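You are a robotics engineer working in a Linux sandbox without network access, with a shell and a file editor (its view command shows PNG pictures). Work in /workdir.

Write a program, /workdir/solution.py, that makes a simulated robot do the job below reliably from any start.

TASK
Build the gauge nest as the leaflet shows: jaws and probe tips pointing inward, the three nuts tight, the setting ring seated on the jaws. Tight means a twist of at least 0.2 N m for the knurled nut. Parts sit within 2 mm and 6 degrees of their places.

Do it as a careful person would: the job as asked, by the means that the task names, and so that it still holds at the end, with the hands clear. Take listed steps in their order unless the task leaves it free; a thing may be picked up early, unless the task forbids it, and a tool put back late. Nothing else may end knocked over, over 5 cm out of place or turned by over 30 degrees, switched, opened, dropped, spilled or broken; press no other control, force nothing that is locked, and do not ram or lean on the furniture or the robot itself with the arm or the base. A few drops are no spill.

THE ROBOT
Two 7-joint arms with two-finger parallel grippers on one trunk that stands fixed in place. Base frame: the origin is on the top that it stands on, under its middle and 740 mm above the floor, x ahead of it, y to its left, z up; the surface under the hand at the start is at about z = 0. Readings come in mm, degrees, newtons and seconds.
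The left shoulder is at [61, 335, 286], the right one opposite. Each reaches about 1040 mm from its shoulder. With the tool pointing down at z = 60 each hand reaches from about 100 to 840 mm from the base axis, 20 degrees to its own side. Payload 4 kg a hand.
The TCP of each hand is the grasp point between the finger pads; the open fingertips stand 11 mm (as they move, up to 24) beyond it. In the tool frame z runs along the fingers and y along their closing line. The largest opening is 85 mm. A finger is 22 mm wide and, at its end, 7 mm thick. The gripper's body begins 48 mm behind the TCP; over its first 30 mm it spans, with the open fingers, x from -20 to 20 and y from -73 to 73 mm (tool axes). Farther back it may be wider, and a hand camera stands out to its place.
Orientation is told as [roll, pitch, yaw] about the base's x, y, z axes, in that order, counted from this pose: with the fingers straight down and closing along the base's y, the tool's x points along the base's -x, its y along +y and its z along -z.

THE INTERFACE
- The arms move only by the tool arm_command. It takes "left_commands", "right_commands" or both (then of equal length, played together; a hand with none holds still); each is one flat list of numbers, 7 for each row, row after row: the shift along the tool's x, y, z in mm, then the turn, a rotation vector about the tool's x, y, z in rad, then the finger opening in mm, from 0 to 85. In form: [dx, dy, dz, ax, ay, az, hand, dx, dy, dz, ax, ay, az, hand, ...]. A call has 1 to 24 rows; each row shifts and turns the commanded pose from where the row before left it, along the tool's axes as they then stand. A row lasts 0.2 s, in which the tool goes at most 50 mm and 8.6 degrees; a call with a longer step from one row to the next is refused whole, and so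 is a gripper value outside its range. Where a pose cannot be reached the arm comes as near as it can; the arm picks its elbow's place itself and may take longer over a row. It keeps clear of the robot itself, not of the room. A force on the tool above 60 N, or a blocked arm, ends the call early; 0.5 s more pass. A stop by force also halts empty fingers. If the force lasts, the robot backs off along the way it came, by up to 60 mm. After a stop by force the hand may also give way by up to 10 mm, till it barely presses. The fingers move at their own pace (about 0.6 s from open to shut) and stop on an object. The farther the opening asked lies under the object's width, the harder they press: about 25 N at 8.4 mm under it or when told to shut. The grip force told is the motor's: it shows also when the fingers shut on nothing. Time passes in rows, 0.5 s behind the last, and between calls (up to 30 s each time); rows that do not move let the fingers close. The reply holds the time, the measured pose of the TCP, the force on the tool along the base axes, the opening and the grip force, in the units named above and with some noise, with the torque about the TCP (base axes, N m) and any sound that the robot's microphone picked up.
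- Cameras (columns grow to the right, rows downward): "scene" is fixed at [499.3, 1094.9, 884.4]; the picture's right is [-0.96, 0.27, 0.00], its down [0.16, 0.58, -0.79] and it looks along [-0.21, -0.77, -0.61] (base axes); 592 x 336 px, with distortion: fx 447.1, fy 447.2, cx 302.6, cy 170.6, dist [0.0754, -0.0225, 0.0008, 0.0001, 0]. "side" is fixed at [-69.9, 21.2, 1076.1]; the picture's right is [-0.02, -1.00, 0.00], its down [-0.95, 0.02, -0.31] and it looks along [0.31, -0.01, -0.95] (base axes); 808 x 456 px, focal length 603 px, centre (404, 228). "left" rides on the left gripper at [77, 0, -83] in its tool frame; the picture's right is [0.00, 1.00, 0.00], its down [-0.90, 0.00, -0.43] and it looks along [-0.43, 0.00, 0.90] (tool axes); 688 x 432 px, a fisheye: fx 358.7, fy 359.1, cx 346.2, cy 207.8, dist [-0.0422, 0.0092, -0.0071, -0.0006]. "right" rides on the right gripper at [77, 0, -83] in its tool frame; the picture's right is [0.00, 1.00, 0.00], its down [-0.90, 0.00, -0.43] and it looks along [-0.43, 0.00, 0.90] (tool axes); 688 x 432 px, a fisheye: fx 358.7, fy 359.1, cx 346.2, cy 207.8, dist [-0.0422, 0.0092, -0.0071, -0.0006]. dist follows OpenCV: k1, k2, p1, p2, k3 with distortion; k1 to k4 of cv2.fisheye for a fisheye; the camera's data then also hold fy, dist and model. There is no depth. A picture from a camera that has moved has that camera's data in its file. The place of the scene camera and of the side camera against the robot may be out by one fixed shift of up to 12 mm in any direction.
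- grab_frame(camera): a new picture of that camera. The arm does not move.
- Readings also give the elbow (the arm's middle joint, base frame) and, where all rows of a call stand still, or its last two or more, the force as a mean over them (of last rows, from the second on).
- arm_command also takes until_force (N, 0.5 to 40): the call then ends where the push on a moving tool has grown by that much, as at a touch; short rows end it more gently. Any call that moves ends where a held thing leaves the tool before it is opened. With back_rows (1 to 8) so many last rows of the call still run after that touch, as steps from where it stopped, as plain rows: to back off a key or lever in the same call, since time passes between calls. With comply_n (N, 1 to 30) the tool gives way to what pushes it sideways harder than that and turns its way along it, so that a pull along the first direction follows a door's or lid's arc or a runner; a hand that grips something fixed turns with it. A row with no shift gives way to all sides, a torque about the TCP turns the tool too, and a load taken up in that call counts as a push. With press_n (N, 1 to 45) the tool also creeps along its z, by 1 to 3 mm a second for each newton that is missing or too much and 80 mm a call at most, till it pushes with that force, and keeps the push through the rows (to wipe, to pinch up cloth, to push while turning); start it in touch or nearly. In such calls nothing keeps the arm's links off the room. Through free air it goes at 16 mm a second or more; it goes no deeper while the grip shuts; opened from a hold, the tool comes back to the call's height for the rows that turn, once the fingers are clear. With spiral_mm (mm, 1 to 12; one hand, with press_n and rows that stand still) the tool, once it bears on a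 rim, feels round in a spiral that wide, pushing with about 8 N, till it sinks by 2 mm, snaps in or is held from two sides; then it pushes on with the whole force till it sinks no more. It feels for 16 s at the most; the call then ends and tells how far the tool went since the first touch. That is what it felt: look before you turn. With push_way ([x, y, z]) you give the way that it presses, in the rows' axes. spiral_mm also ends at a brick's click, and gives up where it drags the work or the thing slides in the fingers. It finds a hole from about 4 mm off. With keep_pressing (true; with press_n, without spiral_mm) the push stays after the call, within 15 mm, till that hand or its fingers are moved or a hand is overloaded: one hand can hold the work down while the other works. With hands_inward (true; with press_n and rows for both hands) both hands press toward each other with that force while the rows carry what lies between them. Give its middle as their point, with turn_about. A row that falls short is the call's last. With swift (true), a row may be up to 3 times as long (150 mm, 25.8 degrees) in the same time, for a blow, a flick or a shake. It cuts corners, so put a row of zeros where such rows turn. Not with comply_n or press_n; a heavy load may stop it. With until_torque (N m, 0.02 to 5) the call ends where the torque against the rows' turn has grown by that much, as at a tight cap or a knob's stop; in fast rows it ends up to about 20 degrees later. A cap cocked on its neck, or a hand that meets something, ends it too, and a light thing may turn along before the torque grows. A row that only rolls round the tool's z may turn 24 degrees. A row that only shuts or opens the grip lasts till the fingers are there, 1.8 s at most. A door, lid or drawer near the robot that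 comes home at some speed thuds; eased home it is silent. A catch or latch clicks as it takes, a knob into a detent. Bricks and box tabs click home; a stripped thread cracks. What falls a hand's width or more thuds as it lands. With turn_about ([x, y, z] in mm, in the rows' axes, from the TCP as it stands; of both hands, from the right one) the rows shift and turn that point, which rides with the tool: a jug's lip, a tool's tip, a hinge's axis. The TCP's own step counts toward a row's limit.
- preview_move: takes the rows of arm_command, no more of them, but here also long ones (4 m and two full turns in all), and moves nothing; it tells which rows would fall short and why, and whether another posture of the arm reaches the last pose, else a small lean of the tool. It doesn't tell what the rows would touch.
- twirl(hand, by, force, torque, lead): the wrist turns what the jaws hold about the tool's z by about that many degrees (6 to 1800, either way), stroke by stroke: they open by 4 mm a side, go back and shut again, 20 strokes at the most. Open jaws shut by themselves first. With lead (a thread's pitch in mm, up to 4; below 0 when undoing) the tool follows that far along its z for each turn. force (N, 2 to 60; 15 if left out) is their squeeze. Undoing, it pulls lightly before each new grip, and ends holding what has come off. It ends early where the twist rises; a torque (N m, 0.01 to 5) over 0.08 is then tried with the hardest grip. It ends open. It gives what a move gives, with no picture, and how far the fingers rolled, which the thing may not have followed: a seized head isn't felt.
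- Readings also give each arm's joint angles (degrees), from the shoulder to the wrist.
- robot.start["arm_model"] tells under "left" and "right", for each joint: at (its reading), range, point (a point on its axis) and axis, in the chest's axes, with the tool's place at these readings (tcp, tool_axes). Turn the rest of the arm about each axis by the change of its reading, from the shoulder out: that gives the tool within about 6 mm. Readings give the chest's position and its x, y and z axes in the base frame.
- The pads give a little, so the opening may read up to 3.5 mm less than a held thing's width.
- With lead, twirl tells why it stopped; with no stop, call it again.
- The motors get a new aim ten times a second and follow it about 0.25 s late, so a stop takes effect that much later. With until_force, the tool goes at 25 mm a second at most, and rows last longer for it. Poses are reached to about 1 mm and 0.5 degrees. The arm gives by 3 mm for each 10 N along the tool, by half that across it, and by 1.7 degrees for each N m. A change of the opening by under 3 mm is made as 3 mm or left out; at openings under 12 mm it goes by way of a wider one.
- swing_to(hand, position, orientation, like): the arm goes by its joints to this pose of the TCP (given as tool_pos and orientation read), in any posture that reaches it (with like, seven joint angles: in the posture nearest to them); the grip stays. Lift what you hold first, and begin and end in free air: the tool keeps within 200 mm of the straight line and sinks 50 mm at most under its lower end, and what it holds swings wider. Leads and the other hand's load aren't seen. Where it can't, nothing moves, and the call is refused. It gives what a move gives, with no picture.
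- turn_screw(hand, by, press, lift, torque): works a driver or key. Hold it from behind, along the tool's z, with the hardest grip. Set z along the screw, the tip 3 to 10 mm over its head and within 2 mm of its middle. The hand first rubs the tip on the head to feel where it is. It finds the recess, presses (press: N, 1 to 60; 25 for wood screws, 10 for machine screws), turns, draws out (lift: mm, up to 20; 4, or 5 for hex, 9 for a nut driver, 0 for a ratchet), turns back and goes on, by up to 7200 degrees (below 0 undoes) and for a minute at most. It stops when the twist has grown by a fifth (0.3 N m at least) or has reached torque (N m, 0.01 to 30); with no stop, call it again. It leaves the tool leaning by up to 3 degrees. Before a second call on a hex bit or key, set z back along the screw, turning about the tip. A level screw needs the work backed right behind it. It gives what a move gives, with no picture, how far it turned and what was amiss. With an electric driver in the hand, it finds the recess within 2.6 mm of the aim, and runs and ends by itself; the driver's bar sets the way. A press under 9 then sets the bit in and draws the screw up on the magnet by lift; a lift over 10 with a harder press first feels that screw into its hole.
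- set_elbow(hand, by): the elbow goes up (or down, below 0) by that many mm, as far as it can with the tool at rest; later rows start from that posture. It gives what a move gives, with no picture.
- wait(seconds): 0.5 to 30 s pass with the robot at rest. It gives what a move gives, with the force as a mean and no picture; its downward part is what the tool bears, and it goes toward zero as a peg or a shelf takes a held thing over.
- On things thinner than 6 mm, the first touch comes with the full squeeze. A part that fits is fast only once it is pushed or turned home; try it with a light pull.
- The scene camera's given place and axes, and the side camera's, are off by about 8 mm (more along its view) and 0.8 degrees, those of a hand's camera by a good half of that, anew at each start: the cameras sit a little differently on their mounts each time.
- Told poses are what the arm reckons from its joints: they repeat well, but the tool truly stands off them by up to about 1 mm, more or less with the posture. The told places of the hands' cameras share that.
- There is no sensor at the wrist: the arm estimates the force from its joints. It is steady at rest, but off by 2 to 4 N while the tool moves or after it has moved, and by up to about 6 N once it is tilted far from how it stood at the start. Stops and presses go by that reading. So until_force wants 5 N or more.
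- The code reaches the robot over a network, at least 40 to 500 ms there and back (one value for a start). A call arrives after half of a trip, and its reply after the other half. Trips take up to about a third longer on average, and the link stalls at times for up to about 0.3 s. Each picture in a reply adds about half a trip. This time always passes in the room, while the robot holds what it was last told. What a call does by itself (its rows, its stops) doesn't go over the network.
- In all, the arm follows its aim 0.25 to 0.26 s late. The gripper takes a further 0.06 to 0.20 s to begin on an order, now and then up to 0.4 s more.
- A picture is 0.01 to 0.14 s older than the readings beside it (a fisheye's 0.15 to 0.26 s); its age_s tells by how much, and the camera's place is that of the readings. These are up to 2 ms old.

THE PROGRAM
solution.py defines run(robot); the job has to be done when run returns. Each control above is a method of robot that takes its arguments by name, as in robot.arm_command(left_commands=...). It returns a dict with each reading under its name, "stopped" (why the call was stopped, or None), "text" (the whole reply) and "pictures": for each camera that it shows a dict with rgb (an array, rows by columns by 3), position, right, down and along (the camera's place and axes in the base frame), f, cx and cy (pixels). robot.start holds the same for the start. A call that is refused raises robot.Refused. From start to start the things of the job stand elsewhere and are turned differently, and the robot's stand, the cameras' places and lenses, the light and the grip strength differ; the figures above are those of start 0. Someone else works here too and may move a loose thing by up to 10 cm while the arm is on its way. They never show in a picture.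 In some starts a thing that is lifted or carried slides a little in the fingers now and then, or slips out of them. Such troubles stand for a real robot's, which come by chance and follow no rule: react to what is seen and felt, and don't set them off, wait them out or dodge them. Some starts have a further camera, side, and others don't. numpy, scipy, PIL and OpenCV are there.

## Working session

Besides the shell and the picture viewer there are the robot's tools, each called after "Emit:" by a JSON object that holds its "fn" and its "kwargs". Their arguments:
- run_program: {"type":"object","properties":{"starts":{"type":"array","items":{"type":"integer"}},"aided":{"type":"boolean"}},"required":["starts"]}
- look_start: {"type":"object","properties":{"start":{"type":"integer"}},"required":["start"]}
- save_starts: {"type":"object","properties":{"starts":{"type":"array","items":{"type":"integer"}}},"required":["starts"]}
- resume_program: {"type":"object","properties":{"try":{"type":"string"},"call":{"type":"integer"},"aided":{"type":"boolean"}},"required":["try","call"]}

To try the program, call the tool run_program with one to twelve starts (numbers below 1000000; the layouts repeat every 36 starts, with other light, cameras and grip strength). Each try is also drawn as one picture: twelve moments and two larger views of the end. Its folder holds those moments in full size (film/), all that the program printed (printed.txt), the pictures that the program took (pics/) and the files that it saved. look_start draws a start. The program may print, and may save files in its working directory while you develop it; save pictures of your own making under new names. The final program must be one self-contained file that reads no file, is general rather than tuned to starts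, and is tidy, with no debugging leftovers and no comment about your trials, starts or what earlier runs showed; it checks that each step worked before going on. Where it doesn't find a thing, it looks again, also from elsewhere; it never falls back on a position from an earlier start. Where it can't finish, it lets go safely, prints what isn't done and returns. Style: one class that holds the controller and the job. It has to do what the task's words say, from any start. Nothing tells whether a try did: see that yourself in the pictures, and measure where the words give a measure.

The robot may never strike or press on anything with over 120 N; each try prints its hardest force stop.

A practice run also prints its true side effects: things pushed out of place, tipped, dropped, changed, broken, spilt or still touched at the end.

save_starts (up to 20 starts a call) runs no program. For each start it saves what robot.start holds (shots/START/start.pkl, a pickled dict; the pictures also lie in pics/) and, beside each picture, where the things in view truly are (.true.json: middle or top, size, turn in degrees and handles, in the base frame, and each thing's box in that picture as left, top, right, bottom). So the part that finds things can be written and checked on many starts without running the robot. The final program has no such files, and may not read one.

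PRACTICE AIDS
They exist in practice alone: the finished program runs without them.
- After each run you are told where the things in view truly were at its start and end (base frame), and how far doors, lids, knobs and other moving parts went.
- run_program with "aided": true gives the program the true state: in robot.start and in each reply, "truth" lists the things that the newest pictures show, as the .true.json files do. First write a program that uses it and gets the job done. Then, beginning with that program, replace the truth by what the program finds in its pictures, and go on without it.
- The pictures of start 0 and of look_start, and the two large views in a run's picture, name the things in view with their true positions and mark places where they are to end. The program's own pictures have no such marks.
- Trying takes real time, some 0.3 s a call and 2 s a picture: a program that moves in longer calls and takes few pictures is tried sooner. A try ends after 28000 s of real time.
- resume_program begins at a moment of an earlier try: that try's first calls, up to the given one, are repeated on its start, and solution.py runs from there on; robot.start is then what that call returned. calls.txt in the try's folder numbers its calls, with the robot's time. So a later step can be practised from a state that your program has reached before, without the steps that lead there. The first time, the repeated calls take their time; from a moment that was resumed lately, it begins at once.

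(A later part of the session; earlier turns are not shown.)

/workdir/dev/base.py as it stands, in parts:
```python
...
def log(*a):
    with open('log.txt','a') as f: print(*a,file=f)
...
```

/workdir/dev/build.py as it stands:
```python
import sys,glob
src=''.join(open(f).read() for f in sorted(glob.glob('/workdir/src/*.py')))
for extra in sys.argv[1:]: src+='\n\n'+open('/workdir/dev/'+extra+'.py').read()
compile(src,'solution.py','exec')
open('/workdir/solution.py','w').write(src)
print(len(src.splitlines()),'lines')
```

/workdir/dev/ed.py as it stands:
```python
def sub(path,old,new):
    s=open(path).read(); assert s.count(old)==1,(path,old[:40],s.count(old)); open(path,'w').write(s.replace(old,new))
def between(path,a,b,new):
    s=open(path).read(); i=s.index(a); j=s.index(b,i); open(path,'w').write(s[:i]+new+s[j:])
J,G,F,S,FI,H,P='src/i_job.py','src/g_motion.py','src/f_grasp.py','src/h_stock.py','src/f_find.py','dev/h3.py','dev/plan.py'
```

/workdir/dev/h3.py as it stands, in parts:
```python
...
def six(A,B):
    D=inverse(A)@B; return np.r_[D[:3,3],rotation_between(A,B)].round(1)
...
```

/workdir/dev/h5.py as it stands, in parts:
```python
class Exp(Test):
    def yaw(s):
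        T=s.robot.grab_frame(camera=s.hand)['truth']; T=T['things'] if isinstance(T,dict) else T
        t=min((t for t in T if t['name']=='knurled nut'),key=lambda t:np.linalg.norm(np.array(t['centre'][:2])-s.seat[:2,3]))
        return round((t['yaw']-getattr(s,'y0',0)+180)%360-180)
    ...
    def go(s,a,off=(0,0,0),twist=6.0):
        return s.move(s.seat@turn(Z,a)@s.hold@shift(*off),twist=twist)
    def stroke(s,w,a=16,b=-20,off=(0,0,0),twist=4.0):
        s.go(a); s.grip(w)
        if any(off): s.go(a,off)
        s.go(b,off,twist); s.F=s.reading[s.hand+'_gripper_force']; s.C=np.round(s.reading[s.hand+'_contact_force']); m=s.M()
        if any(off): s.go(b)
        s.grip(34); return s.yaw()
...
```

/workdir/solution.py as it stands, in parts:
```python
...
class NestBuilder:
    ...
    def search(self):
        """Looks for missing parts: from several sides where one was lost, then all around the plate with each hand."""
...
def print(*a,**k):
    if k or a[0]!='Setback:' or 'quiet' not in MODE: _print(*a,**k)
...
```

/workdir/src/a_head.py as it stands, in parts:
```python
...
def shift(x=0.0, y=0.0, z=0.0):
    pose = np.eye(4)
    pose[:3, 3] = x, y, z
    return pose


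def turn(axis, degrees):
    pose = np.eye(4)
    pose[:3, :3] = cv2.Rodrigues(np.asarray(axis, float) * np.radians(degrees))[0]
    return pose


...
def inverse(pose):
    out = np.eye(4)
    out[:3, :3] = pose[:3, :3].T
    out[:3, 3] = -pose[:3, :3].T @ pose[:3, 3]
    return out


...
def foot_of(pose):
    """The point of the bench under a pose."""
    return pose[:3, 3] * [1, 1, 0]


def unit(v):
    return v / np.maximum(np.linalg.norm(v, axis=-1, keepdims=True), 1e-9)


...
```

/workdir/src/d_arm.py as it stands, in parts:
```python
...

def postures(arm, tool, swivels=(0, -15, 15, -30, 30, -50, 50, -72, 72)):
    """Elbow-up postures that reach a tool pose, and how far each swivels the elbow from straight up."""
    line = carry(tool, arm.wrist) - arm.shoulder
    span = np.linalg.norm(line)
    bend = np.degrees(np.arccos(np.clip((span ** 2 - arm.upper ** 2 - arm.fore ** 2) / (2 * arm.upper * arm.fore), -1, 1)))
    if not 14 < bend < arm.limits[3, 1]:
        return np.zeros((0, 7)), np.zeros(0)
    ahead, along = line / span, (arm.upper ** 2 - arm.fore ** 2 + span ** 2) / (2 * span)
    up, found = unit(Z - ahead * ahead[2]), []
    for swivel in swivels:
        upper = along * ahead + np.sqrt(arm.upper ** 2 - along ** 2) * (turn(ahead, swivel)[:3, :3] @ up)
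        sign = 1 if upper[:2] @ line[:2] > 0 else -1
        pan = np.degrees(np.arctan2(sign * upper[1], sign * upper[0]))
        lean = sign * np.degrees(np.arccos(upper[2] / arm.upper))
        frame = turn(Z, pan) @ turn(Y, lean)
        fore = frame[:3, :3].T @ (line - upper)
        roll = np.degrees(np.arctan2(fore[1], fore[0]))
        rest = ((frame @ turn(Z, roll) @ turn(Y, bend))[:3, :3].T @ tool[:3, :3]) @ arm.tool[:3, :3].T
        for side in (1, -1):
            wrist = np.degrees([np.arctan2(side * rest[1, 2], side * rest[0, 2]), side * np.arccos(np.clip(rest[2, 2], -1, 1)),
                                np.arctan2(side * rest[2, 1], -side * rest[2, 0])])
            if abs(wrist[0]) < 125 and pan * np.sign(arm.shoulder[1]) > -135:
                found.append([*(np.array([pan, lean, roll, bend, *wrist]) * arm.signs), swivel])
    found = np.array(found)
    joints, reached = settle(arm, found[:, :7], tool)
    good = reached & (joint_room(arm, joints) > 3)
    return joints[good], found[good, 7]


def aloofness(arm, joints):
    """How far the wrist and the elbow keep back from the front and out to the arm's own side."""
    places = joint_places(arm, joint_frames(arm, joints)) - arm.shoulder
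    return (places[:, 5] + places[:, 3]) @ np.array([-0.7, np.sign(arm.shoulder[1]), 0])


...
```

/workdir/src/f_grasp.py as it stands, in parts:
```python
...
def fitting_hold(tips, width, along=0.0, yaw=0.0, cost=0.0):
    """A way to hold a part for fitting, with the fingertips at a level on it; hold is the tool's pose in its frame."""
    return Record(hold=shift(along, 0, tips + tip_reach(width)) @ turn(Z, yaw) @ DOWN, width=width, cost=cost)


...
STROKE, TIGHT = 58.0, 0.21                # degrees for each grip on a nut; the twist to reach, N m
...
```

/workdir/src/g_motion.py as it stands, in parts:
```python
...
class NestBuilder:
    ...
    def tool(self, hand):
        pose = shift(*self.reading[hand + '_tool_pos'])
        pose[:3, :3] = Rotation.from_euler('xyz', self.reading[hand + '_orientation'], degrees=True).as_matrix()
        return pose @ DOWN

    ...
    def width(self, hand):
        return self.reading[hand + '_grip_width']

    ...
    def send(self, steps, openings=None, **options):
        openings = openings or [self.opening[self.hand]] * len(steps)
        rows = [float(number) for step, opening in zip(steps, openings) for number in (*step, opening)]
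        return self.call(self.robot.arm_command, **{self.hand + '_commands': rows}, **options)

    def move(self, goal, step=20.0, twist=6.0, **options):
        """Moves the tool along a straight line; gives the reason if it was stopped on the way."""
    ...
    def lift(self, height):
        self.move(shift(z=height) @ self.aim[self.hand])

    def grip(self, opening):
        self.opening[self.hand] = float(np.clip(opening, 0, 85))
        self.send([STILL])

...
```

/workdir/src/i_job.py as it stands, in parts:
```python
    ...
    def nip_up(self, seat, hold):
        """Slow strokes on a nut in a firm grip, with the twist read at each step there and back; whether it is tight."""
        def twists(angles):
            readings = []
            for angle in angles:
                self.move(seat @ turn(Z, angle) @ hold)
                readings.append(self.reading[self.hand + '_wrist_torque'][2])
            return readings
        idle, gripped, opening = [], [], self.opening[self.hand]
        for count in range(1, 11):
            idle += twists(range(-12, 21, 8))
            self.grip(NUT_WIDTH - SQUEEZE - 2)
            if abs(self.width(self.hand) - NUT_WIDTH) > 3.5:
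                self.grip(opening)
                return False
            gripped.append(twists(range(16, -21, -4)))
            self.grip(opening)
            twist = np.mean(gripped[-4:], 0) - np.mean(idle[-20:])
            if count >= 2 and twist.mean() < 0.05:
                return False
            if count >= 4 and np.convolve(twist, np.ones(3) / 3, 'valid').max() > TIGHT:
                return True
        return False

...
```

```bash
cd /workdir; sed -n '/EXP/,$p' runs/037_start87/log.txt | grep -v "^  File\|^    [a-z~]\|^KeyE\|  run " | sed 's/  */ /g' | cut -c1-260
```

```text
EXP y0 -75
thumb 4 6 4 yaw 0 None [-0.3 0.3 0.3 -0.1 0.1 -0.2] w 85.3
 Fx [-2 -3 -2 0 -1 -1 0 -1 -2 -2 -2 -2 -3 -3 -2 -2] Fy [-1 -7 -6 -6 -6 -5] M [-18 -6 -5 4 -3 2 -5 -13 -11 7 -11 -14 -1 -24 -24 8]
thumb 4 6 4 yaw 0 None [-0.3 0.3 -0. -0.1 0.2 -0.2] w 85.3
 Fx [-2 -3 -2 -1 -1 1 -2 -1 -3 0 -2 -3 -3 -1 -1 -3] Fy [-1 -7 -5 -5 -5 -6] M [ -3 -8 5 -5 0 -3 -18 -4 -10 -1 -2 13 -19 -5 -7 -16]
thumb 6 6 4 yaw 0 None [ 0.2 0.2 0.1 0.1 -0. -0.1] w 85.5
 Fx [-1 -2 -3 -2 -2 -3 -2 -2 0 -2 -2 -3 -3 -4 -4 -3] Fy [ 0 -10 -7 -9 -9 -8] M [ 8 -4 15 7 3 -14 5 5 -8 4 -16 -10 -22 -1 -1 -6]
thumb 6 6 4 yaw 0 None [-0.3 0.6 -0.5 0.1 0.1 0.1] w 85.5
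 Fx [-1 -3 -4 -4 -2 -3 -4 -3 -4 -2 -1 -3 -2 -4 -2 -2] Fy [ 0 -8 -7 -7 -8 -8] M [ -9 -10 7 5 -4 11 -8 -7 15 13 4 5 -2 -3 7 6]
thumb 8 6 4 yaw 0 None [ 0.3 -0.1 -0.3 0.1 0.2 0. ] w 85.5
 Fx [-2 -3 -4 -6 -5 -5 -3 -4 -3 -2 -3 -4 -4 -3 -3 -3] Fy [ -1 -11 -11 -13 -11 -9] M [-16 -16 2 -6 5 -5 -1 7 -1 -1 -4 -5 -9 4 18 1]
thumb 8 6 4 yaw 0 None [-0.1 0.5 -0. -0. 0.3 0. ] w 85.5
thumb 8 6 4 yaw 0 None [-0.3 0.6 -0.4 -0.1 -0. -0.2] w 85.5
 Fx [ 0 -4 -4 -4 -3 -3 -4 -6 -3 -4 -4 -3 -3 -3 -3 -3] Fy [ -1 -11 -11 -10 -11 -10] M [-17 5 5 5 7 -6 7 -13 5 4 8 6 20 8 1 -7]
reset -2
thumb 8 6 4 yaw -2 None [-0.8 -0.5 -0.1 -0. -0. 0.1] w 85.5
 Fx [ 0 -4 -4 -1 -3 -3 -2 -3 -2 -4 -5 -5 -5 -2 -3 -4] Fy [ 0 -9 -10 -9 -9 -9] M [ 0 -5 22 -5 4 -5 -9 -22 -8 10 -1 0 -1 1 -31 -20]
thumb 8 6 4 yaw -2 None [-0.6 -0.7 0.3 0.1 -0.1 0.1] w 85.5
thumb 8 6 4 yaw -2 None [-1.1 -0.9 -0.3 -0.1 -0. 0. ] w 85.5
 Fx [-1 -4 -3 -3 -3 -3 -3 -3 -4 -4 -3 -2 -2 -2 -2 -3] Fy [ -1 -8 -10 -9 -8 -8] M [-16 -1 -17 1 -7 -18 -7 -14 -10 21 -7 -6 -9 -19 -2 -3]
~~~~~^^
 ~~~~~~~~~~~^^^^^^^^^^^^
```

```bash
cd /workdir; cat > dev/exp.txt <<'E'
def reset(s):
    s.go(0)
    while s.stroke(12,-25,25)<30: pass
    return [s.stroke(20,29,-29,twist=8.3) for _ in range(4)][-1]
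def thumb(s,depth,n=2,gap=0,z=4,steps=14,per=4,side=0,yaw=0):
    seat=s.seat; out=seat[:3,:3].T@unit(foot_of(seat)-foot_of(s.plate)); way=-out
    half=7.5 if yaw else 11
    H=shift(*(np.sqrt(13**2-gap**2/4)+half+3)*out+side*np.cross(Z,out))@fitting_hold(z,gap,yaw=yaw).hold
    s.go(0); s.lift(16); s.grip(gap); s.move(shift(z=14)@seat@H); s.move(seat@H)
    for k in range(n):
        s.move(seat@turn(Z,steps*per/2)@H)
        push=H[:3,:3].T@way*(3+depth); piv=(inverse(H)[:3,3]-push).tolist(); R=[]
        def rd():
            T=s.tool(s.hand); F=np.array(s.reading[s.hand+'_contact_force']); M=s.reading[s.hand+'_wrist_torque'][2]+np.cross(T[:3,3]-seat[:3,3],F)[2]/1000
            f=T[:3,:3].T@F; R.append((f[0],f[1],f[2],100*M,s.width(s.hand)))
        rd(); st=s.send([[*push/2,0,0,0]]*2); rd()
        for j in range(steps):
            st=st or s.send([np.radians([0,0,0,0,0,per])],turn_about=piv); rd()
        if not st: s.send([[*-push/2,0,0,0]]*2); s.aim[s.hand]=seat@turn(Z,-steps*per/2)@H
        R=np.array(R); log('thumb',depth,gap,side,yaw,'yaw',s.yaw(),st,six(s.aim[s.hand],s.tool(s.hand)),'w',R[:,4].max())
        if k==n-1: log('   Fx',R[::3,0].round().astype(int),'Fy',R[:,1].round().astype(int),'M',R[:,3].round().astype(int))
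    s.move(seat@H); s.move(shift(z=16)@seat@H); s.grip(34); s.move(shift(z=16)@seat@s.hold); s.go(0)
globals().update(thumb=thumb,reset=reset,s=s)
thumb(s,3); thumb(s,5); thumb(s,6.5,3)
log('reset',reset(s)); thumb(s,4,gap=12);thumb(s,6,gap=12)
log('reset',reset(s)); thumb(s,5,yaw=90); thumb(s,9,yaw=90)
E
python3 dev/build.py base h3 h5
```

```text
2254 lines
```

Emit:
{"fn": "resume_program", "kwargs": {"try": "032_start87", "call": 113, "aided": true}}

```text
start 87: the program ran to its end; ended at 815 s after 451 calls; force stops 0; side effects: none; picture: runs/038_start87/film.png
truly, at the start (base frame, mm): stepped jaw middle [486.0, -199.0, 12.0], turned 108.0 degrees; probe cradle middle [337.0, -418.0, 18.0], turned 154.0 degrees; gauge probe middle [268.0, -489.0, 7.0], turned 126.0 degrees; stepped jaw middle [165.0, -259.0, 12.0], turned -27.0 degrees; probe cradle middle [236.0, -831.0, 18.0], turned -27.0 degrees; gauge probe middle [451.0, -444.0, 7.0], turned -102.0 degrees; stepped jaw middle [447.0, -82.0, 12.0], turned 151.0 degrees; probe cradle middle [383.0, -550.0, 18.0], turned 66.0 degrees; gauge probe middle [87.0, -506.0, 7.0], turned -93.0 degrees; setting ring middle [384.0, -823.0, 13.0], turned -37.0 degrees; knurled nut middle [26.0, -628.0, 7.0], turned -99.0 degrees; knurled nut middle [409.0, -663.0, 7.0], turned -39.0 degrees; knurled nut middle [434.0, -574.0, 7.0], turned -74.0 degrees; leaflet middle [631.0, -372.0, 133.0], turned -91.0 degrees; rubber boot middle [393.0, 28.0, 35.0], turned 180.0 degrees; steel ball middle [297.0, 17.0, 16.0], turned 180.0 degrees
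truly, at the end (base frame, mm): stepped jaw middle [312.0, -243.0, 24.0], turned 120.0 degrees; probe cradle middle [337.0, -418.0, 18.0], turned 154.0 degrees; gauge probe middle [268.0, -489.0, 7.0], turned 126.0 degrees; stepped jaw middle [312.0, -334.0, 24.0], turned -121.0 degrees; probe cradle middle [236.0, -831.0, 18.0], turned -27.0 degrees; gauge probe middle [451.0, -444.0, 7.0], turned -102.0 degrees; stepped jaw middle [390.0, -288.0, 24.0], turned 0.0 degrees; probe cradle middle [383.0, -550.0, 18.0], turned 66.0 degrees; gauge probe middle [87.0, -506.0, 7.0], turned -93.0 degrees; setting ring middle [384.0, -823.0, 13.0], turned -37.0 degrees; knurled nut middle [26.0, -628.0, 7.0], turned -99.0 degrees; knurled nut middle [409.0, -663.0, 7.0], turned -39.0 degrees; knurled nut middle [306.0, -233.0, 33.0], turned -80.0 degrees; steel ball middle [297.0, 17.0, 16.0], turned 180.0 degrees; steel ball middle [263.0, 17.0, 16.0], turned 180.0 degrees; steel ball middle [229.0, 17.0, 16.0], turned 180.0 degrees
```

```bash
cd /workdir; sed -n '/EXP/,$p' runs/038_start87/log.txt | grep -v "^  File\|^    [a-z~]\|^KeyE\|  run " | sed 's/  */ /g' | cut -c1-260
```

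```text
EXP y0 -76
thumb 3 0 0 0 yaw 0 None [-0.5 -0.1 0.5 -0.1 -0. -0.2] w 0.0
thumb 3 0 0 0 yaw 0 None [0.6 0. 0.2 0.1 0.1 0.1] w 0.0
 Fx [-1 5 5 6 6 6] Fy [-1 -1 -1 -2 -4 -6 -3 -5 -5 -5 -5 -7 -6 -7 -7 -4] M [ -5 3 -8 2 -13 -1 2 10 4 -5 -2 4 -2 3 -8 -8]
thumb 5 0 0 0 yaw 0 None [ 0.3 0.3 -0. 0.2 0.2 -0.1] w 0.0
thumb 5 0 0 0 yaw 0 None [-0. 0.3 0.2 -0. 0.2 0. ] w 0.0
 Fx [-1 11 12 10 9 11] Fy [ 0 1 1 -1 -3 -5 -8 -9 -10 -11 -8 -9 -10 -12 -13 -15] M [-14 -16 -3 7 -26 5 -1 -6 -2 -4 26 -7 -12 11 0 -3]
thumb 6.5 0 0 0 yaw -1 None [ 0. 0.7 0.5 -0. -0.1 0.1] w 0.0
thumb 6.5 0 0 0 yaw -1 None [ 0.4 0.7 -0.5 0.1 -0. 0.2] w 0.0
thumb 6.5 0 0 0 yaw -1 None [ 0.6 0.5 -0.4 0.2 -0. 0. ] w 0.0
 Fx [-1 13 14 15 13 13] Fy [ 0 2 0 -3 -4 -5 -6 -7 -8 -8 -9 -12 -13 -13 -15 -17] M [ -3 -9 -32 2 12 1 -6 -2 -2 -10 -5 5 13 9 0 0]
reset -1
thumb 4 12 0 0 yaw -1 None [-0.3 -0.3 0.2 0.2 0.2 -0.2] w 12.5
thumb 4 12 0 0 yaw -1 None [ 0.5 -0.5 -0.1 -0.1 0.1 0. ] w 12.5
 Fx [-1 8 8 12 12 13] Fy [ 1 1 0 0 -1 -2 -1 -3 -5 -5 -5 -5 -6 -6 -7 -5] M [ -4 -3 -9 -8 -4 10 -11 12 -4 -17 -1 -11 1 17 -9 -12]
thumb 6 12 0 0 yaw -1 None [-0.3 -0.2 -0.1 -0. 0.1 0. ] w 12.7
thumb 6 12 0 0 yaw -1 None [-0.5 -0.8 0. 0.1 -0. 0. ] w 12.7
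 Fx [-1 12 15 18 15 16] Fy [-1 1 0 0 -1 -2 -3 -4 -4 -6 -6 -6 -6 -5 -8 -7] M [ 6 -9 4 9 -3 10 3 14 0 5 4 -4 -15 2 20 -3]
reset -1
thumb 5 0 0 90 yaw -2 None [ 9. 0.8 -0.5 0. 0.9 0. ] w 0.0
thumb 5 0 0 90 yaw -2 None [ 2.1 0.9 -0.8 -0.1 0.1 0. ] w 0.0
 Fx [ 0 1 7 11 17 22] Fy [-1 15 16 16 17 19 17 18 17 18 20 19 19 19 19 18] M [-22 -20 -3 -1 13 6 -5 -6 -1 6 14 -3 17 14 8 9]
thumb 9 0 0 90 yaw -3 None [ 2.6 0.8 -1.1 -0.2 0.2 0.1] w 0.0
thumb 9 0 0 90 yaw -4 None [ 2.5 0.8 -0.9 -0.4 0.2 0. ] w 0.0
 Fx [ 0 2 8 13 18 25] Fy [ 0 25 24 24 27 26 30 28 28 28 27 28 27 26 28 26] M [ 3 -24 -5 13 -17 -21 -1 -6 -8 0 1 1 4 5 9 -1]
~~~~~^^
 ~~~~~~~~~~~^^^^^^^^^^^^
```

```bash
cd /workdir; cat > dev/exp.txt <<'E'
def reset(s):
    s.go(0)
    while s.stroke(12,-25,25)<30: pass
    return [s.stroke(20,29,-29,twist=8.3) for _ in range(4)][-1]
def thumb(s,depth,n=2,gap=0,z=4,steps=8,per=2,side=0,yaw=0,phases=(0,15)):
    seat=s.seat; out=seat[:3,:3].T@unit(foot_of(seat)-foot_of(s.plate)); way=-out
    half=7.5 if yaw else 11
    H=shift(*(np.sqrt(13**2-gap**2/4)+half+3)*out+side*np.cross(Z,out))@fitting_hold(z,gap,yaw=yaw).hold
    s.go(0); s.lift(16); s.grip(gap); s.move(shift(z=14)@seat@H); s.move(seat@H)
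    for ph in phases:
        s.move(seat@turn(Z,ph)@H)
        push=H[:3,:3].T@way*(3+depth); slide=H[:3,:3].T@np.cross(out,Z)*per; R=[]; A=(seat@turn(Z,ph))[:3,:3]
        def rd():
            T=s.tool(s.hand); F=np.array(s.reading[s.hand+'_contact_force']); M=s.reading[s.hand+'_wrist_torque'][2]+np.cross(T[:3,3]-seat[:3,3],F)[2]/1000
            R.append((F@A@out,F@A@np.cross(Z,out),F[2],100*M,s.yaw(),*(inverse(seat@turn(Z,ph)@H)@T)[:2,3]))
        rd(); st=s.send([[*push/3,0,0,0]]*3); rd()
        for j in range(steps):
            st=st or s.send([[*slide,0,0,0]]); rd()
        if not st: s.send([[*(-push-steps*slide*.5)/3,0,0,0]]*3+[[*-steps*slide*.5,0,0,0]])
        R=np.array(R).round().astype(int); log('thumb',depth,gap,side,yaw,ph,'yaw',s.yaw(),st,six(s.aim[s.hand],s.tool(s.hand)))
        log('   N',R[:,0],'Ft',R[:,1],'Fz',R[-1,2],'M',R[:,3],'yaw',R[:,4],R[-1,5:])
    s.move(seat@H); s.move(shift(z=16)@seat@H); s.grip(34); s.move(shift(z=16)@seat@s.hold); s.go(0)
globals().update(thumb=thumb,reset=reset,s=s)
thumb(s,10); thumb(s,14)
log('reset',reset(s)); thumb(s,9,yaw=90); thumb(s,13,yaw=90)
E
python3 dev/build.py base h3 h5
```

```text
2254 lines
```

Emit:
{"fn": "resume_program", "kwargs": {"try": "032_start87", "call": 113, "aided": true}}

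```text
start 87: the program ran to its end; ended at 608 s after 301 calls; force stops 0; side effects: none; picture: runs/039_start87/film.png
truly, at the start (base frame, mm): stepped jaw middle [486.0, -199.0, 12.0], turned 108.0 degrees; probe cradle middle [337.0, -418.0, 18.0], turned 154.0 degrees; gauge probe middle [268.0, -489.0, 7.0], turned 126.0 degrees; stepped jaw middle [165.0, -259.0, 12.0], turned -27.0 degrees; probe cradle middle [236.0, -831.0, 18.0], turned -27.0 degrees; gauge probe middle [451.0, -444.0, 7.0], turned -102.0 degrees; stepped jaw middle [447.0, -82.0, 12.0], turned 151.0 degrees; probe cradle middle [383.0, -550.0, 18.0], turned 66.0 degrees; gauge probe middle [87.0, -506.0, 7.0], turned -93.0 degrees; setting ring middle [384.0, -823.0, 13.0], turned -37.0 degrees; knurled nut middle [26.0, -628.0, 7.0], turned -99.0 degrees; knurled nut middle [409.0, -663.0, 7.0], turned -39.0 degrees; knurled nut middle [434.0, -574.0, 7.0], turned -74.0 degrees; leaflet middle [631.0, -372.0, 133.0], turned -91.0 degrees; rubber boot middle [393.0, 28.0, 35.0], turned 180.0 degrees; steel ball middle [297.0, 17.0, 16.0], turned 180.0 degrees
truly, at the end (base frame, mm): stepped jaw middle [312.0, -243.0, 24.0], turned 120.0 degrees; probe cradle middle [337.0, -418.0, 18.0], turned 154.0 degrees; gauge probe middle [268.0, -489.0, 7.0], turned 126.0 degrees; stepped jaw middle [312.0, -334.0, 24.0], turned -121.0 degrees; probe cradle middle [236.0, -831.0, 18.0], turned -27.0 degrees; gauge probe middle [451.0, -444.0, 7.0], turned -102.0 degrees; stepped jaw middle [390.0, -288.0, 24.0], turned 0.0 degrees; probe cradle middle [383.0, -550.0, 18.0], turned 66.0 degrees; gauge probe middle [87.0, -506.0, 7.0], turned -93.0 degrees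; setting ring middle [384.0, -823.0, 13.0], turned -37.0 degrees; knurled nut middle [26.0, -628.0, 7.0], turned -99.0 degrees; knurled nut middle [409.0, -663.0, 7.0], turned -39.0 degrees; knurled nut middle [306.0, -233.0, 33.0], turned -80.0 degrees; steel ball middle [297.0, 17.0, 16.0], turned 180.0 degrees; steel ball middle [263.0, 17.0, 16.0], turned 180.0 degrees; steel ball middle [229.0, 17.0, 16.0], turned 180.0 degrees
```

```bash
cd /workdir; sed -n '/EXP/,$p' runs/039_start87/log.txt | grep -v "^  File\|^    [a-z~]\|^KeyE\|  run " | sed 's/  */ /g' | cut -c1-260
```

```text
EXP y0 -77
thumb 10 0 0 0 0 yaw 0 None [ 0.2 -0.8 0. -0. -0.1 -0.2]
 N [-1 24 25 25 24 23 23 22 23 22] Ft [ 1 -1 3 4 7 9 11 12 14 13] Fz 1 M [ 16 -24 -17 -16 -16 -11 -8 -6 0 6] yaw [0 0 0 0 0 0 0 0 0 0] [-4 7]
thumb 10 0 0 0 15 yaw -3 None [-0.4 0.2 -0.6 -0.1 -0.2 -0.1]
 N [-1 24 25 25 22 21 22 21 19 20] Ft [ 0 -2 0 3 6 9 11 14 16 18] Fz 8 M [-19 -5 -2 3 5 16 19 22 26 32] yaw [ 0 0 0 0 0 0 0 -1 -1 -1] [-4 1]
thumb 14 0 0 0 0 yaw -3 None [-0.2 -0.6 0.1 -0. -0.1 0.1]
 N [-1 37 37 35 35 36 36 34 34 34] Ft [ 0 1 3 5 7 11 13 16 16 17] Fz 4 M [ 2 -11 -9 -4 -2 2 5 16 23 19] yaw [-3 -3 -3 -3 -3 -3 -3 -3 -3 -3] [-4 3]
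thumb 14 0 0 0 15 yaw -4 None [-0.6 -0.9 0. -0. -0.1 0. ]
 N [-1 32 32 33 32 32 29 30 29 29] Ft [ 1 -4 -1 0 4 7 10 12 14 17] Fz 7 M [-8 -8 -5 -3 -1 2 6 6 18 13] yaw [-3 -3 -3 -3 -3 -3 -3 -3 -3 -3] [-4 1]
reset 0
thumb 9 0 0 90 0 yaw -1 None [ 1.4 0.9 -0.5 -0.2 -0. 0.2]
 N [ 1 31 31 30 31 32 32 31 31 30] Ft [ 0 4 6 9 11 14 16 20 22 24] Fz 9 M [-7 -4 -2 1 5 8 12 16 20 19] yaw [0 0 0 0 0 0 0 0 0 0] [0 0]
thumb 9 0 0 90 15 yaw -2 None [ 2.2 1.2 -0.4 -0.1 -0. 0.1]
 N [ 2 29 29 31 31 29 29 30 30 28] Ft [-1 -1 3 5 8 11 15 16 18 21] Fz 13 M [ -2 -19 -16 -13 -8 -5 -1 2 4 10] yaw [-1 -1 -1 -1 -1 -1 -1 -1 -1 -1] [1 1]
thumb 13 0 0 90 0 yaw -2 None [-4.3 -3. -3.1 0.6 -0.3 0.1]
 N [-2 25 25 26 25 28 27 27 26 27] Ft [ 1 3 6 8 12 15 18 19 23 25] Fz 20 M [ -2 -17 -12 -9 -4 -1 1 0 5 4] yaw [-2 -2 -2 -2 -2 -2 -2 -2 -2 -2] [-3 -6]
thumb 13 0 0 90 15 yaw -3 None [ 0.8 -1.6 -0.2 0.1 0.2 0.1]
 N [-2 29 29 29 27 27 28 28 26 27] Ft [-5 -3 0 4 6 10 12 14 17 19] Fz 20 M [-24 -9 -1 2 6 8 10 11 16 16] yaw [-2 -2 -2 -2 -2 -2 -3 -3 -3 -3] [-5 -6]
~~~~~^^
 ~~~~~~~~~~~^^^^^^^^^^^^
```

```bash
cd /workdir; cat > dev/exp.txt <<'E'
def reset(s):
    s.go(0)
    while s.stroke(12,-25,25)<30: pass
    return [s.stroke(20,29,-29,twist=8.3) for _ in range(4)][-1]
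def nip(s,a=20,b=-20,step=4,xo=0,zo=0,yo=0,drift=0,tilt=0):
    seat=s.seat; out=seat[:3,:3].T@unit(foot_of(seat)-foot_of(s.plate)); t=np.cross(Z,out)
    H=shift(*xo*out+zo*Z)@turn(out,tilt)@s.hold
    s.move(seat@turn(Z,a)@H); s.grip(12)
    for g in np.arange(a-step,b-.1,-step): s.move(seat@turn(Z,g)@shift(*t*(yo+drift*(a-g)/(a-b)))@H)
    s.grip(34); s.move(seat@turn(Z,b)@H); return s.yaw()
def trial(s,n=5,**k):
    r=reset(s); log(k,r,[nip(s,**k) for _ in range(n)])
globals().update(nip=nip,reset=reset,s=s,trial=trial)
trial(s,7); trial(s,a=28,b=-28); trial(s,xo=2.5); trial(s,xo=-3,a=12,b=-12); trial(s,zo=3); trial(s,zo=-2.5)
trial(s,yo=3.5); trial(s,yo=-3.5); trial(s,drift=3.5); trial(s,drift=-3.5); trial(s,tilt=6); trial(s,7)
E
python3 dev/build.py base h3 h5
```

```text
2254 lines
```

Emit:
{"fn": "resume_program", "kwargs": {"try": "032_start87", "call": 113, "aided": true}}

```text
start 87: the program ran to its end; ended at 2396 s after 1756 calls; force stops 1, the hardest at 70 N; side effects: none; picture: runs/040_start87/film.png
truly, at the start (base frame, mm): stepped jaw middle [486.0, -199.0, 12.0], turned 108.0 degrees; probe cradle middle [337.0, -418.0, 18.0], turned 154.0 degrees; gauge probe middle [268.0, -489.0, 7.0], turned 126.0 degrees; stepped jaw middle [165.0, -259.0, 12.0], turned -27.0 degrees; probe cradle middle [236.0, -831.0, 18.0], turned -27.0 degrees; gauge probe middle [451.0, -444.0, 7.0], turned -102.0 degrees; stepped jaw middle [447.0, -82.0, 12.0], turned 151.0 degrees; probe cradle middle [383.0, -550.0, 18.0], turned 66.0 degrees; gauge probe middle [87.0, -506.0, 7.0], turned -93.0 degrees; setting ring middle [384.0, -823.0, 13.0], turned -37.0 degrees; knurled nut middle [26.0, -628.0, 7.0], turned -99.0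 degrees; knurled nut middle [409.0, -663.0, 7.0], turned -39.0 degrees; knurled nut middle [434.0, -574.0, 7.0], turned -74.0 degrees; leaflet middle [631.0, -372.0, 133.0], turned -91.0 degrees; rubber boot middle [393.0, 28.0, 35.0], turned 180.0 degrees; steel ball middle [297.0, 17.0, 16.0], turned 180.0 degrees
truly, at the end (base frame, mm): stepped jaw middle [312.0, -243.0, 24.0], turned 120.0 degrees; probe cradle middle [337.0, -418.0, 18.0], turned 154.0 degrees; gauge probe middle [268.0, -489.0, 7.0], turned 126.0 degrees; stepped jaw middle [312.0, -334.0, 24.0], turned -121.0 degrees; probe cradle middle [236.0, -831.0, 18.0], turned -27.0 degrees; gauge probe middle [451.0, -444.0, 7.0], turned -102.0 degrees; stepped jaw middle [390.0, -288.0, 24.0], turned 0.0 degrees; probe cradle middle [383.0, -550.0, 18.0], turned 66.0 degrees; gauge probe middle [87.0, -506.0, 7.0], turned -93.0 degrees; setting ring middle [384.0, -823.0, 13.0], turned -37.0 degrees; knurled nut middle [26.0, -628.0, 7.0], turned -99.0 degrees; knurled nut middle [409.0, -663.0, 7.0], turned -39.0 degrees; knurled nut middle [306.0, -233.0, 33.0], turned -83.0 degrees; steel ball middle [297.0, 17.0, 16.0], turned 180.0 degrees; steel ball middle [263.0, 17.0, 16.0], turned 180.0 degrees; steel ball middle [229.0, 17.0, 16.0], turned 180.0 degrees
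```

```bash
cd /workdir; sed -n '/EXP/,$p' runs/040_start87/log.txt | grep -v "^  File\|^    [a-z~]\|^KeyE\|  run " | sed 's/  */ /g' | cut -c1-200
```

```text
EXP y0 -75
{} -2 [-3, -4, -5, -6, -6, -7, -8]
[364 645s] TEXT stopped in row 1 (right hand): the force on the tool passed its limit []
{'a': 28, 'b': -28} -2 [-22, -22, -23, -23, -23]
{'xo': 2.5} -2 [-3, -4, -9, -9, -11]
{'xo': -3, 'a': 12, 'b': -12} -2 [-2, -3, -3, -4, -4]
{'zo': 3} -2 [-3, -4, -5, -6, -7]
{'zo': -2.5} -3 [-4, -5, -6, -7, -8]
{'yo': 3.5} -2 [-3, -4, -5, -6, -7]
{'yo': -3.5} -2 [-3, -4, -5, -5, -6]
{'drift': 3.5} -2 [-3, -4, -5, -6, -6]
{'drift': -3.5} -2 [-3, -4, -5, -6, -7]
{'tilt': 6} -2 [-3, -4, -5, -6, -7]
{} -2 [-3, -4, -5, -6, -7, -7, -8]
~~~~~^^
 ~~~~~~~~~~~^^^^^^^^^^^^
```

```bash
cd /workdir; python3 - <<'E'
exec(open('dev/ed.py').read())
sub(J,'''        """Slow strokes on a nut in a firm grip, with the twist read at each step there and back; whether it is tight."""
''','''        """Slow strokes on a nut in a firm grip, with the twist read at each step there and back; whether it is tight.

        Each stroke draws it a little tighter, so it gets more of them where the twist is only just enough.
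        """
''')
sub(J,"for count in range(1, 11):","for count in range(1, 15):")
sub(J,"'valid').max() > TIGHT:","'valid').max() > TIGHT + 0.1 * (count < 10):")
E
: > dev/resume.txt; awk -F'[][ ]' '$2>=655' runs/032_start82/log.txt | cut -c1-120 | head -40; echo; awk -F'[][ ]' '$2>=549 && $2<=562 || $2>=900 && $2<=912' runs/032_start87/log.txt | cut -c1-120; grep -h "sits" runs/032_*/log.txt | awk '{print $4,$5}' | sort | awk '{a[$1]=a[$1]" "$2} END{for(k in a) print k, substr(a[k],1,110)}'
```

```text
[655 1450s]  hold [ 0.1  0.7  0.6 -0.   0.2  0. ] sup 0.73
[655 1450s]  plate [ 0.1  0.4  0.1 -0.   0.   0. ] sup 0.96
[657 1454s]   touch [338.2 211.7  49.9] w 79.2
[657 1454s]  lower True [-0.3  0.2 -0.3  0.1 -0.   0.2]
[657 1454s]  release [338. 212.  26.] 0
[661 1458s]  sits ring 0.68
[664 1461s] inspect right [338. 212.   0.] 290 -> [330. 215. 201.]
[667 1470s] inspect right [338. 212.   0.] 290 -> [344. 218. 201.]
[667 1470s]  sits cradle 0.81
[667 1470s]  sits cradle 0.83
[667 1470s]  sits cradle 0.8
[667 1470s]  sits probe 0.66
[667 1470s]  sits probe 0.48
[667 1470s] SETBACK a probe has left its seat
[670 1474s] inspect right [378. 280.   0.] 270 -> [382. 280. 182.]
[673 1483s] inspect right [378. 280.   0.] 270 -> [376. 282. 182.]
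[673 1483s]  sits probe 0.67
[676 1488s] inspect right [338. 212.   0.] 290 -> [330. 215. 200.]
[679 1496s] inspect right [338. 212.   0.] 290 -> [344. 217. 200.]
[679 1496s]  sits cradle 0.81
[679 1496s]  sits cradle 0.83
[679 1496s]  sits cradle 0.81
[679 1496s]  sits probe 0.69
[679 1496s]  sits probe 0.68
[679 1496s]  sits ring 0.82
[679 1496s]  sits probe 0.67
[682 1509s] park right [ 350. -330.  320.] [ -90.9   -7.5  -79.8  104.6   -7.8   76.8 -166.9]
[682 1509s] END [] cpu 50.037227694

[549 917s]  nip True 23.8 10 [ 4 19 17 19 14  9  7  9 13 25] [14 17 13 11 13  8 10 16 13 20]
[552 920s]  sits nut 0.89
[556 928s] inspect right [  25. -628.    0.] 260 -> [  30. -623.  165.]
[556 928s]  refine nut [ 0.4 -0.1  0.   0.   0.  -0. ] 0.92
[556 928s] SETBACK no way to grasp a nut
[556 928s] PICK right nut [  26. -628.    0.] tilt 0 w 26 cost 68 seat 2
[560 932s]  refine nut [0.7 0.1 0.  0.  0.  0. ] 1.04
[900 1418s]   touch [ 376.7 -221.    35.6] w 46.0
[900 1418s]  lower True [-0.  -0.2  0.1  0.2  0.1  0.1]
[900 1418s]  release [ 376. -221.   13.] 0
[904 1422s]  sits cradle 0.85
[907 1434s] inspect right [ 236. -831.    0.] 260 -> [ 234. -794.  161.]
[907 1434s]  refine cradle [0.1 0.2 0.  0.  0.  0.3] 1.17
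[907 1434s] SETBACK no way to grasp a cradle
[907 1434s] PICK right cradle [ 236. -831.    0.] tilt 8 w 46 cost 35 MOVE
[911 1441s]  refine cradle [-0.   0.3  0.   0.   0.  -0.4] 1.15
cradle  0.71 0.74 0.74 0.75 0.76 0.77 0.77 0.77 0.77 0.77 0.78 0.78 0.79 0.79 0.79 0.79 0.79 0.79 0.8 0.8 0.8 0.8 0.8
nut  0.13 0.14 0.14 0.18 0.23 0.23 0.3 0.3 0.32 0.39 0.39 0.42 0.71 0.71 0.73 0.74 0.74 0.74 0.75 0.76 0.76 0.78 0
jaw  0.12 0.13 0.14 0.65 0.68 0.72 0.73 0.73 0.74 0.75 0.75 0.75 0.76 0.78 0.78 0.79 0.79 0.79 0.79 0.8 0.81 0.81 
ring  0.33 0.38 0.68 0.68 0.68 0.72 0.72 0.73 0.75 0.76 0.77 0.77 0.78 0.79 0.79 0.8 0.8 0.81 0.82 0.82 0.84 0.85
probe  0.0 0.48 0.57 0.57 0.58 0.59 0.61 0.62 0.63 0.63 0.64 0.64 0.65 0.65 0.65 0.65 0.65 0.66 0.66 0.66 0.67 0.67 
```

```bash
cd /workdir; python3 - <<'E'
exec(open('dev/ed.py').read())
D='src/d_arm.py'
sub(D,'''    if not 14 < bend < arm.limits[3, 1]:
        return np.zeros((0, 7)), np.zeros(0)
    ahead,''','''    ahead,''')
sub(D,"    for swivel in swivels:\n","    for swivel in swivels if 14 < bend < arm.limits[3, 1] else ():\n")
sub(D,'''    found = np.array(found)
''','''    if not found:
        return np.zeros((0, 7)), np.zeros(0)
    found = np.array(found)
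''')
sub(D,"    span = np.linalg.norm(line)\n","    reach = np.linalg.norm(line)\n")
s=open(D).read(); i=s.index('def postures'); j=s.index('def aloofness'); import re
s=s[:i]+re.sub(r'\bspan\b','reach',s[i:j])+s[j:]; open(D,'w').write(s)
E
python3 dev/build.py; python3 - <<'E'
import ast,re
s=open('/workdir/solution.py').read(); t=ast.parse(s)
names=[n.name for n in ast.walk(t) if isinstance(n,ast.FunctionDef)]+[x.id for n in t.body if isinstance(n,ast.Assign) for tg in n.targets for x in ast.walk(tg) if isinstance(x,ast.Name)]
print('unused',[n for n in names if len(re.findall(r'\b'+n+r'\b',s))<2])
print('max line',max(map(len,s.splitlines())),sum(len(l)>120 for l in s.splitlines()), 'classes',[n.name for n in ast.walk(t) if isinstance(n,ast.ClassDef)])
print([l.strip()[:110] for l in s.splitlines() if re.search(r'open\(|print\(|import ',l)])
E
python3 -m pyflakes solution.py 2>&1 | head; sed -n '/^def postures/,/^def aloofness/p' solution.py | head -12
```

```text
2070 lines
unused ['run', '__init__', 'PIN_TOP']
max line 135 29 classes ['NestBuilder']
['import collections', 'import heapq', 'import itertools', 'from types import SimpleNamespace as Record', 'import cv2', 'import numpy as np', 'from scipy.spatial import ConvexHull', 'from scipy.spatial.transform import Rotation', "print('While standing clear:', setback)", "print('Setback:', setback)", "print('Not done: ' + '; '.join(self.not_done()) if self.not_done() else 'The gauge nest is built.')"]
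python3.13: No module named pyflakes
def postures(arm, tool, swivels=(0, -15, 15, -30, 30, -50, 50, -72, 72)):
    """Elbow-up postures that reach a tool pose, and how far each swivels the elbow from straight up."""
    line = carry(tool, arm.wrist) - arm.shoulder
    reach = np.linalg.norm(line)
    bend = np.degrees(np.arccos(np.clip((reach ** 2 - arm.upper ** 2 - arm.fore ** 2) / (2 * arm.upper * arm.fore), -1, 1)))
    ahead, along = line / reach, (arm.upper ** 2 - arm.fore ** 2 + reach ** 2) / (2 * reach)
    up, found = unit(Z - ahead * ahead[2]), []
    for swivel in swivels if 14 < bend < arm.limits[3, 1] else ():
        upper = along * ahead + np.sqrt(arm.upper ** 2 - along ** 2) * (turn(ahead, swivel)[:3, :3] @ up)
        sign = 1 if upper[:2] @ line[:2] > 0 else -1
        pan = np.degrees(np.arctan2(sign * upper[1], sign * upper[0]))
        lean = sign * np.degrees(np.arccos(upper[2] / arm.upper))
```

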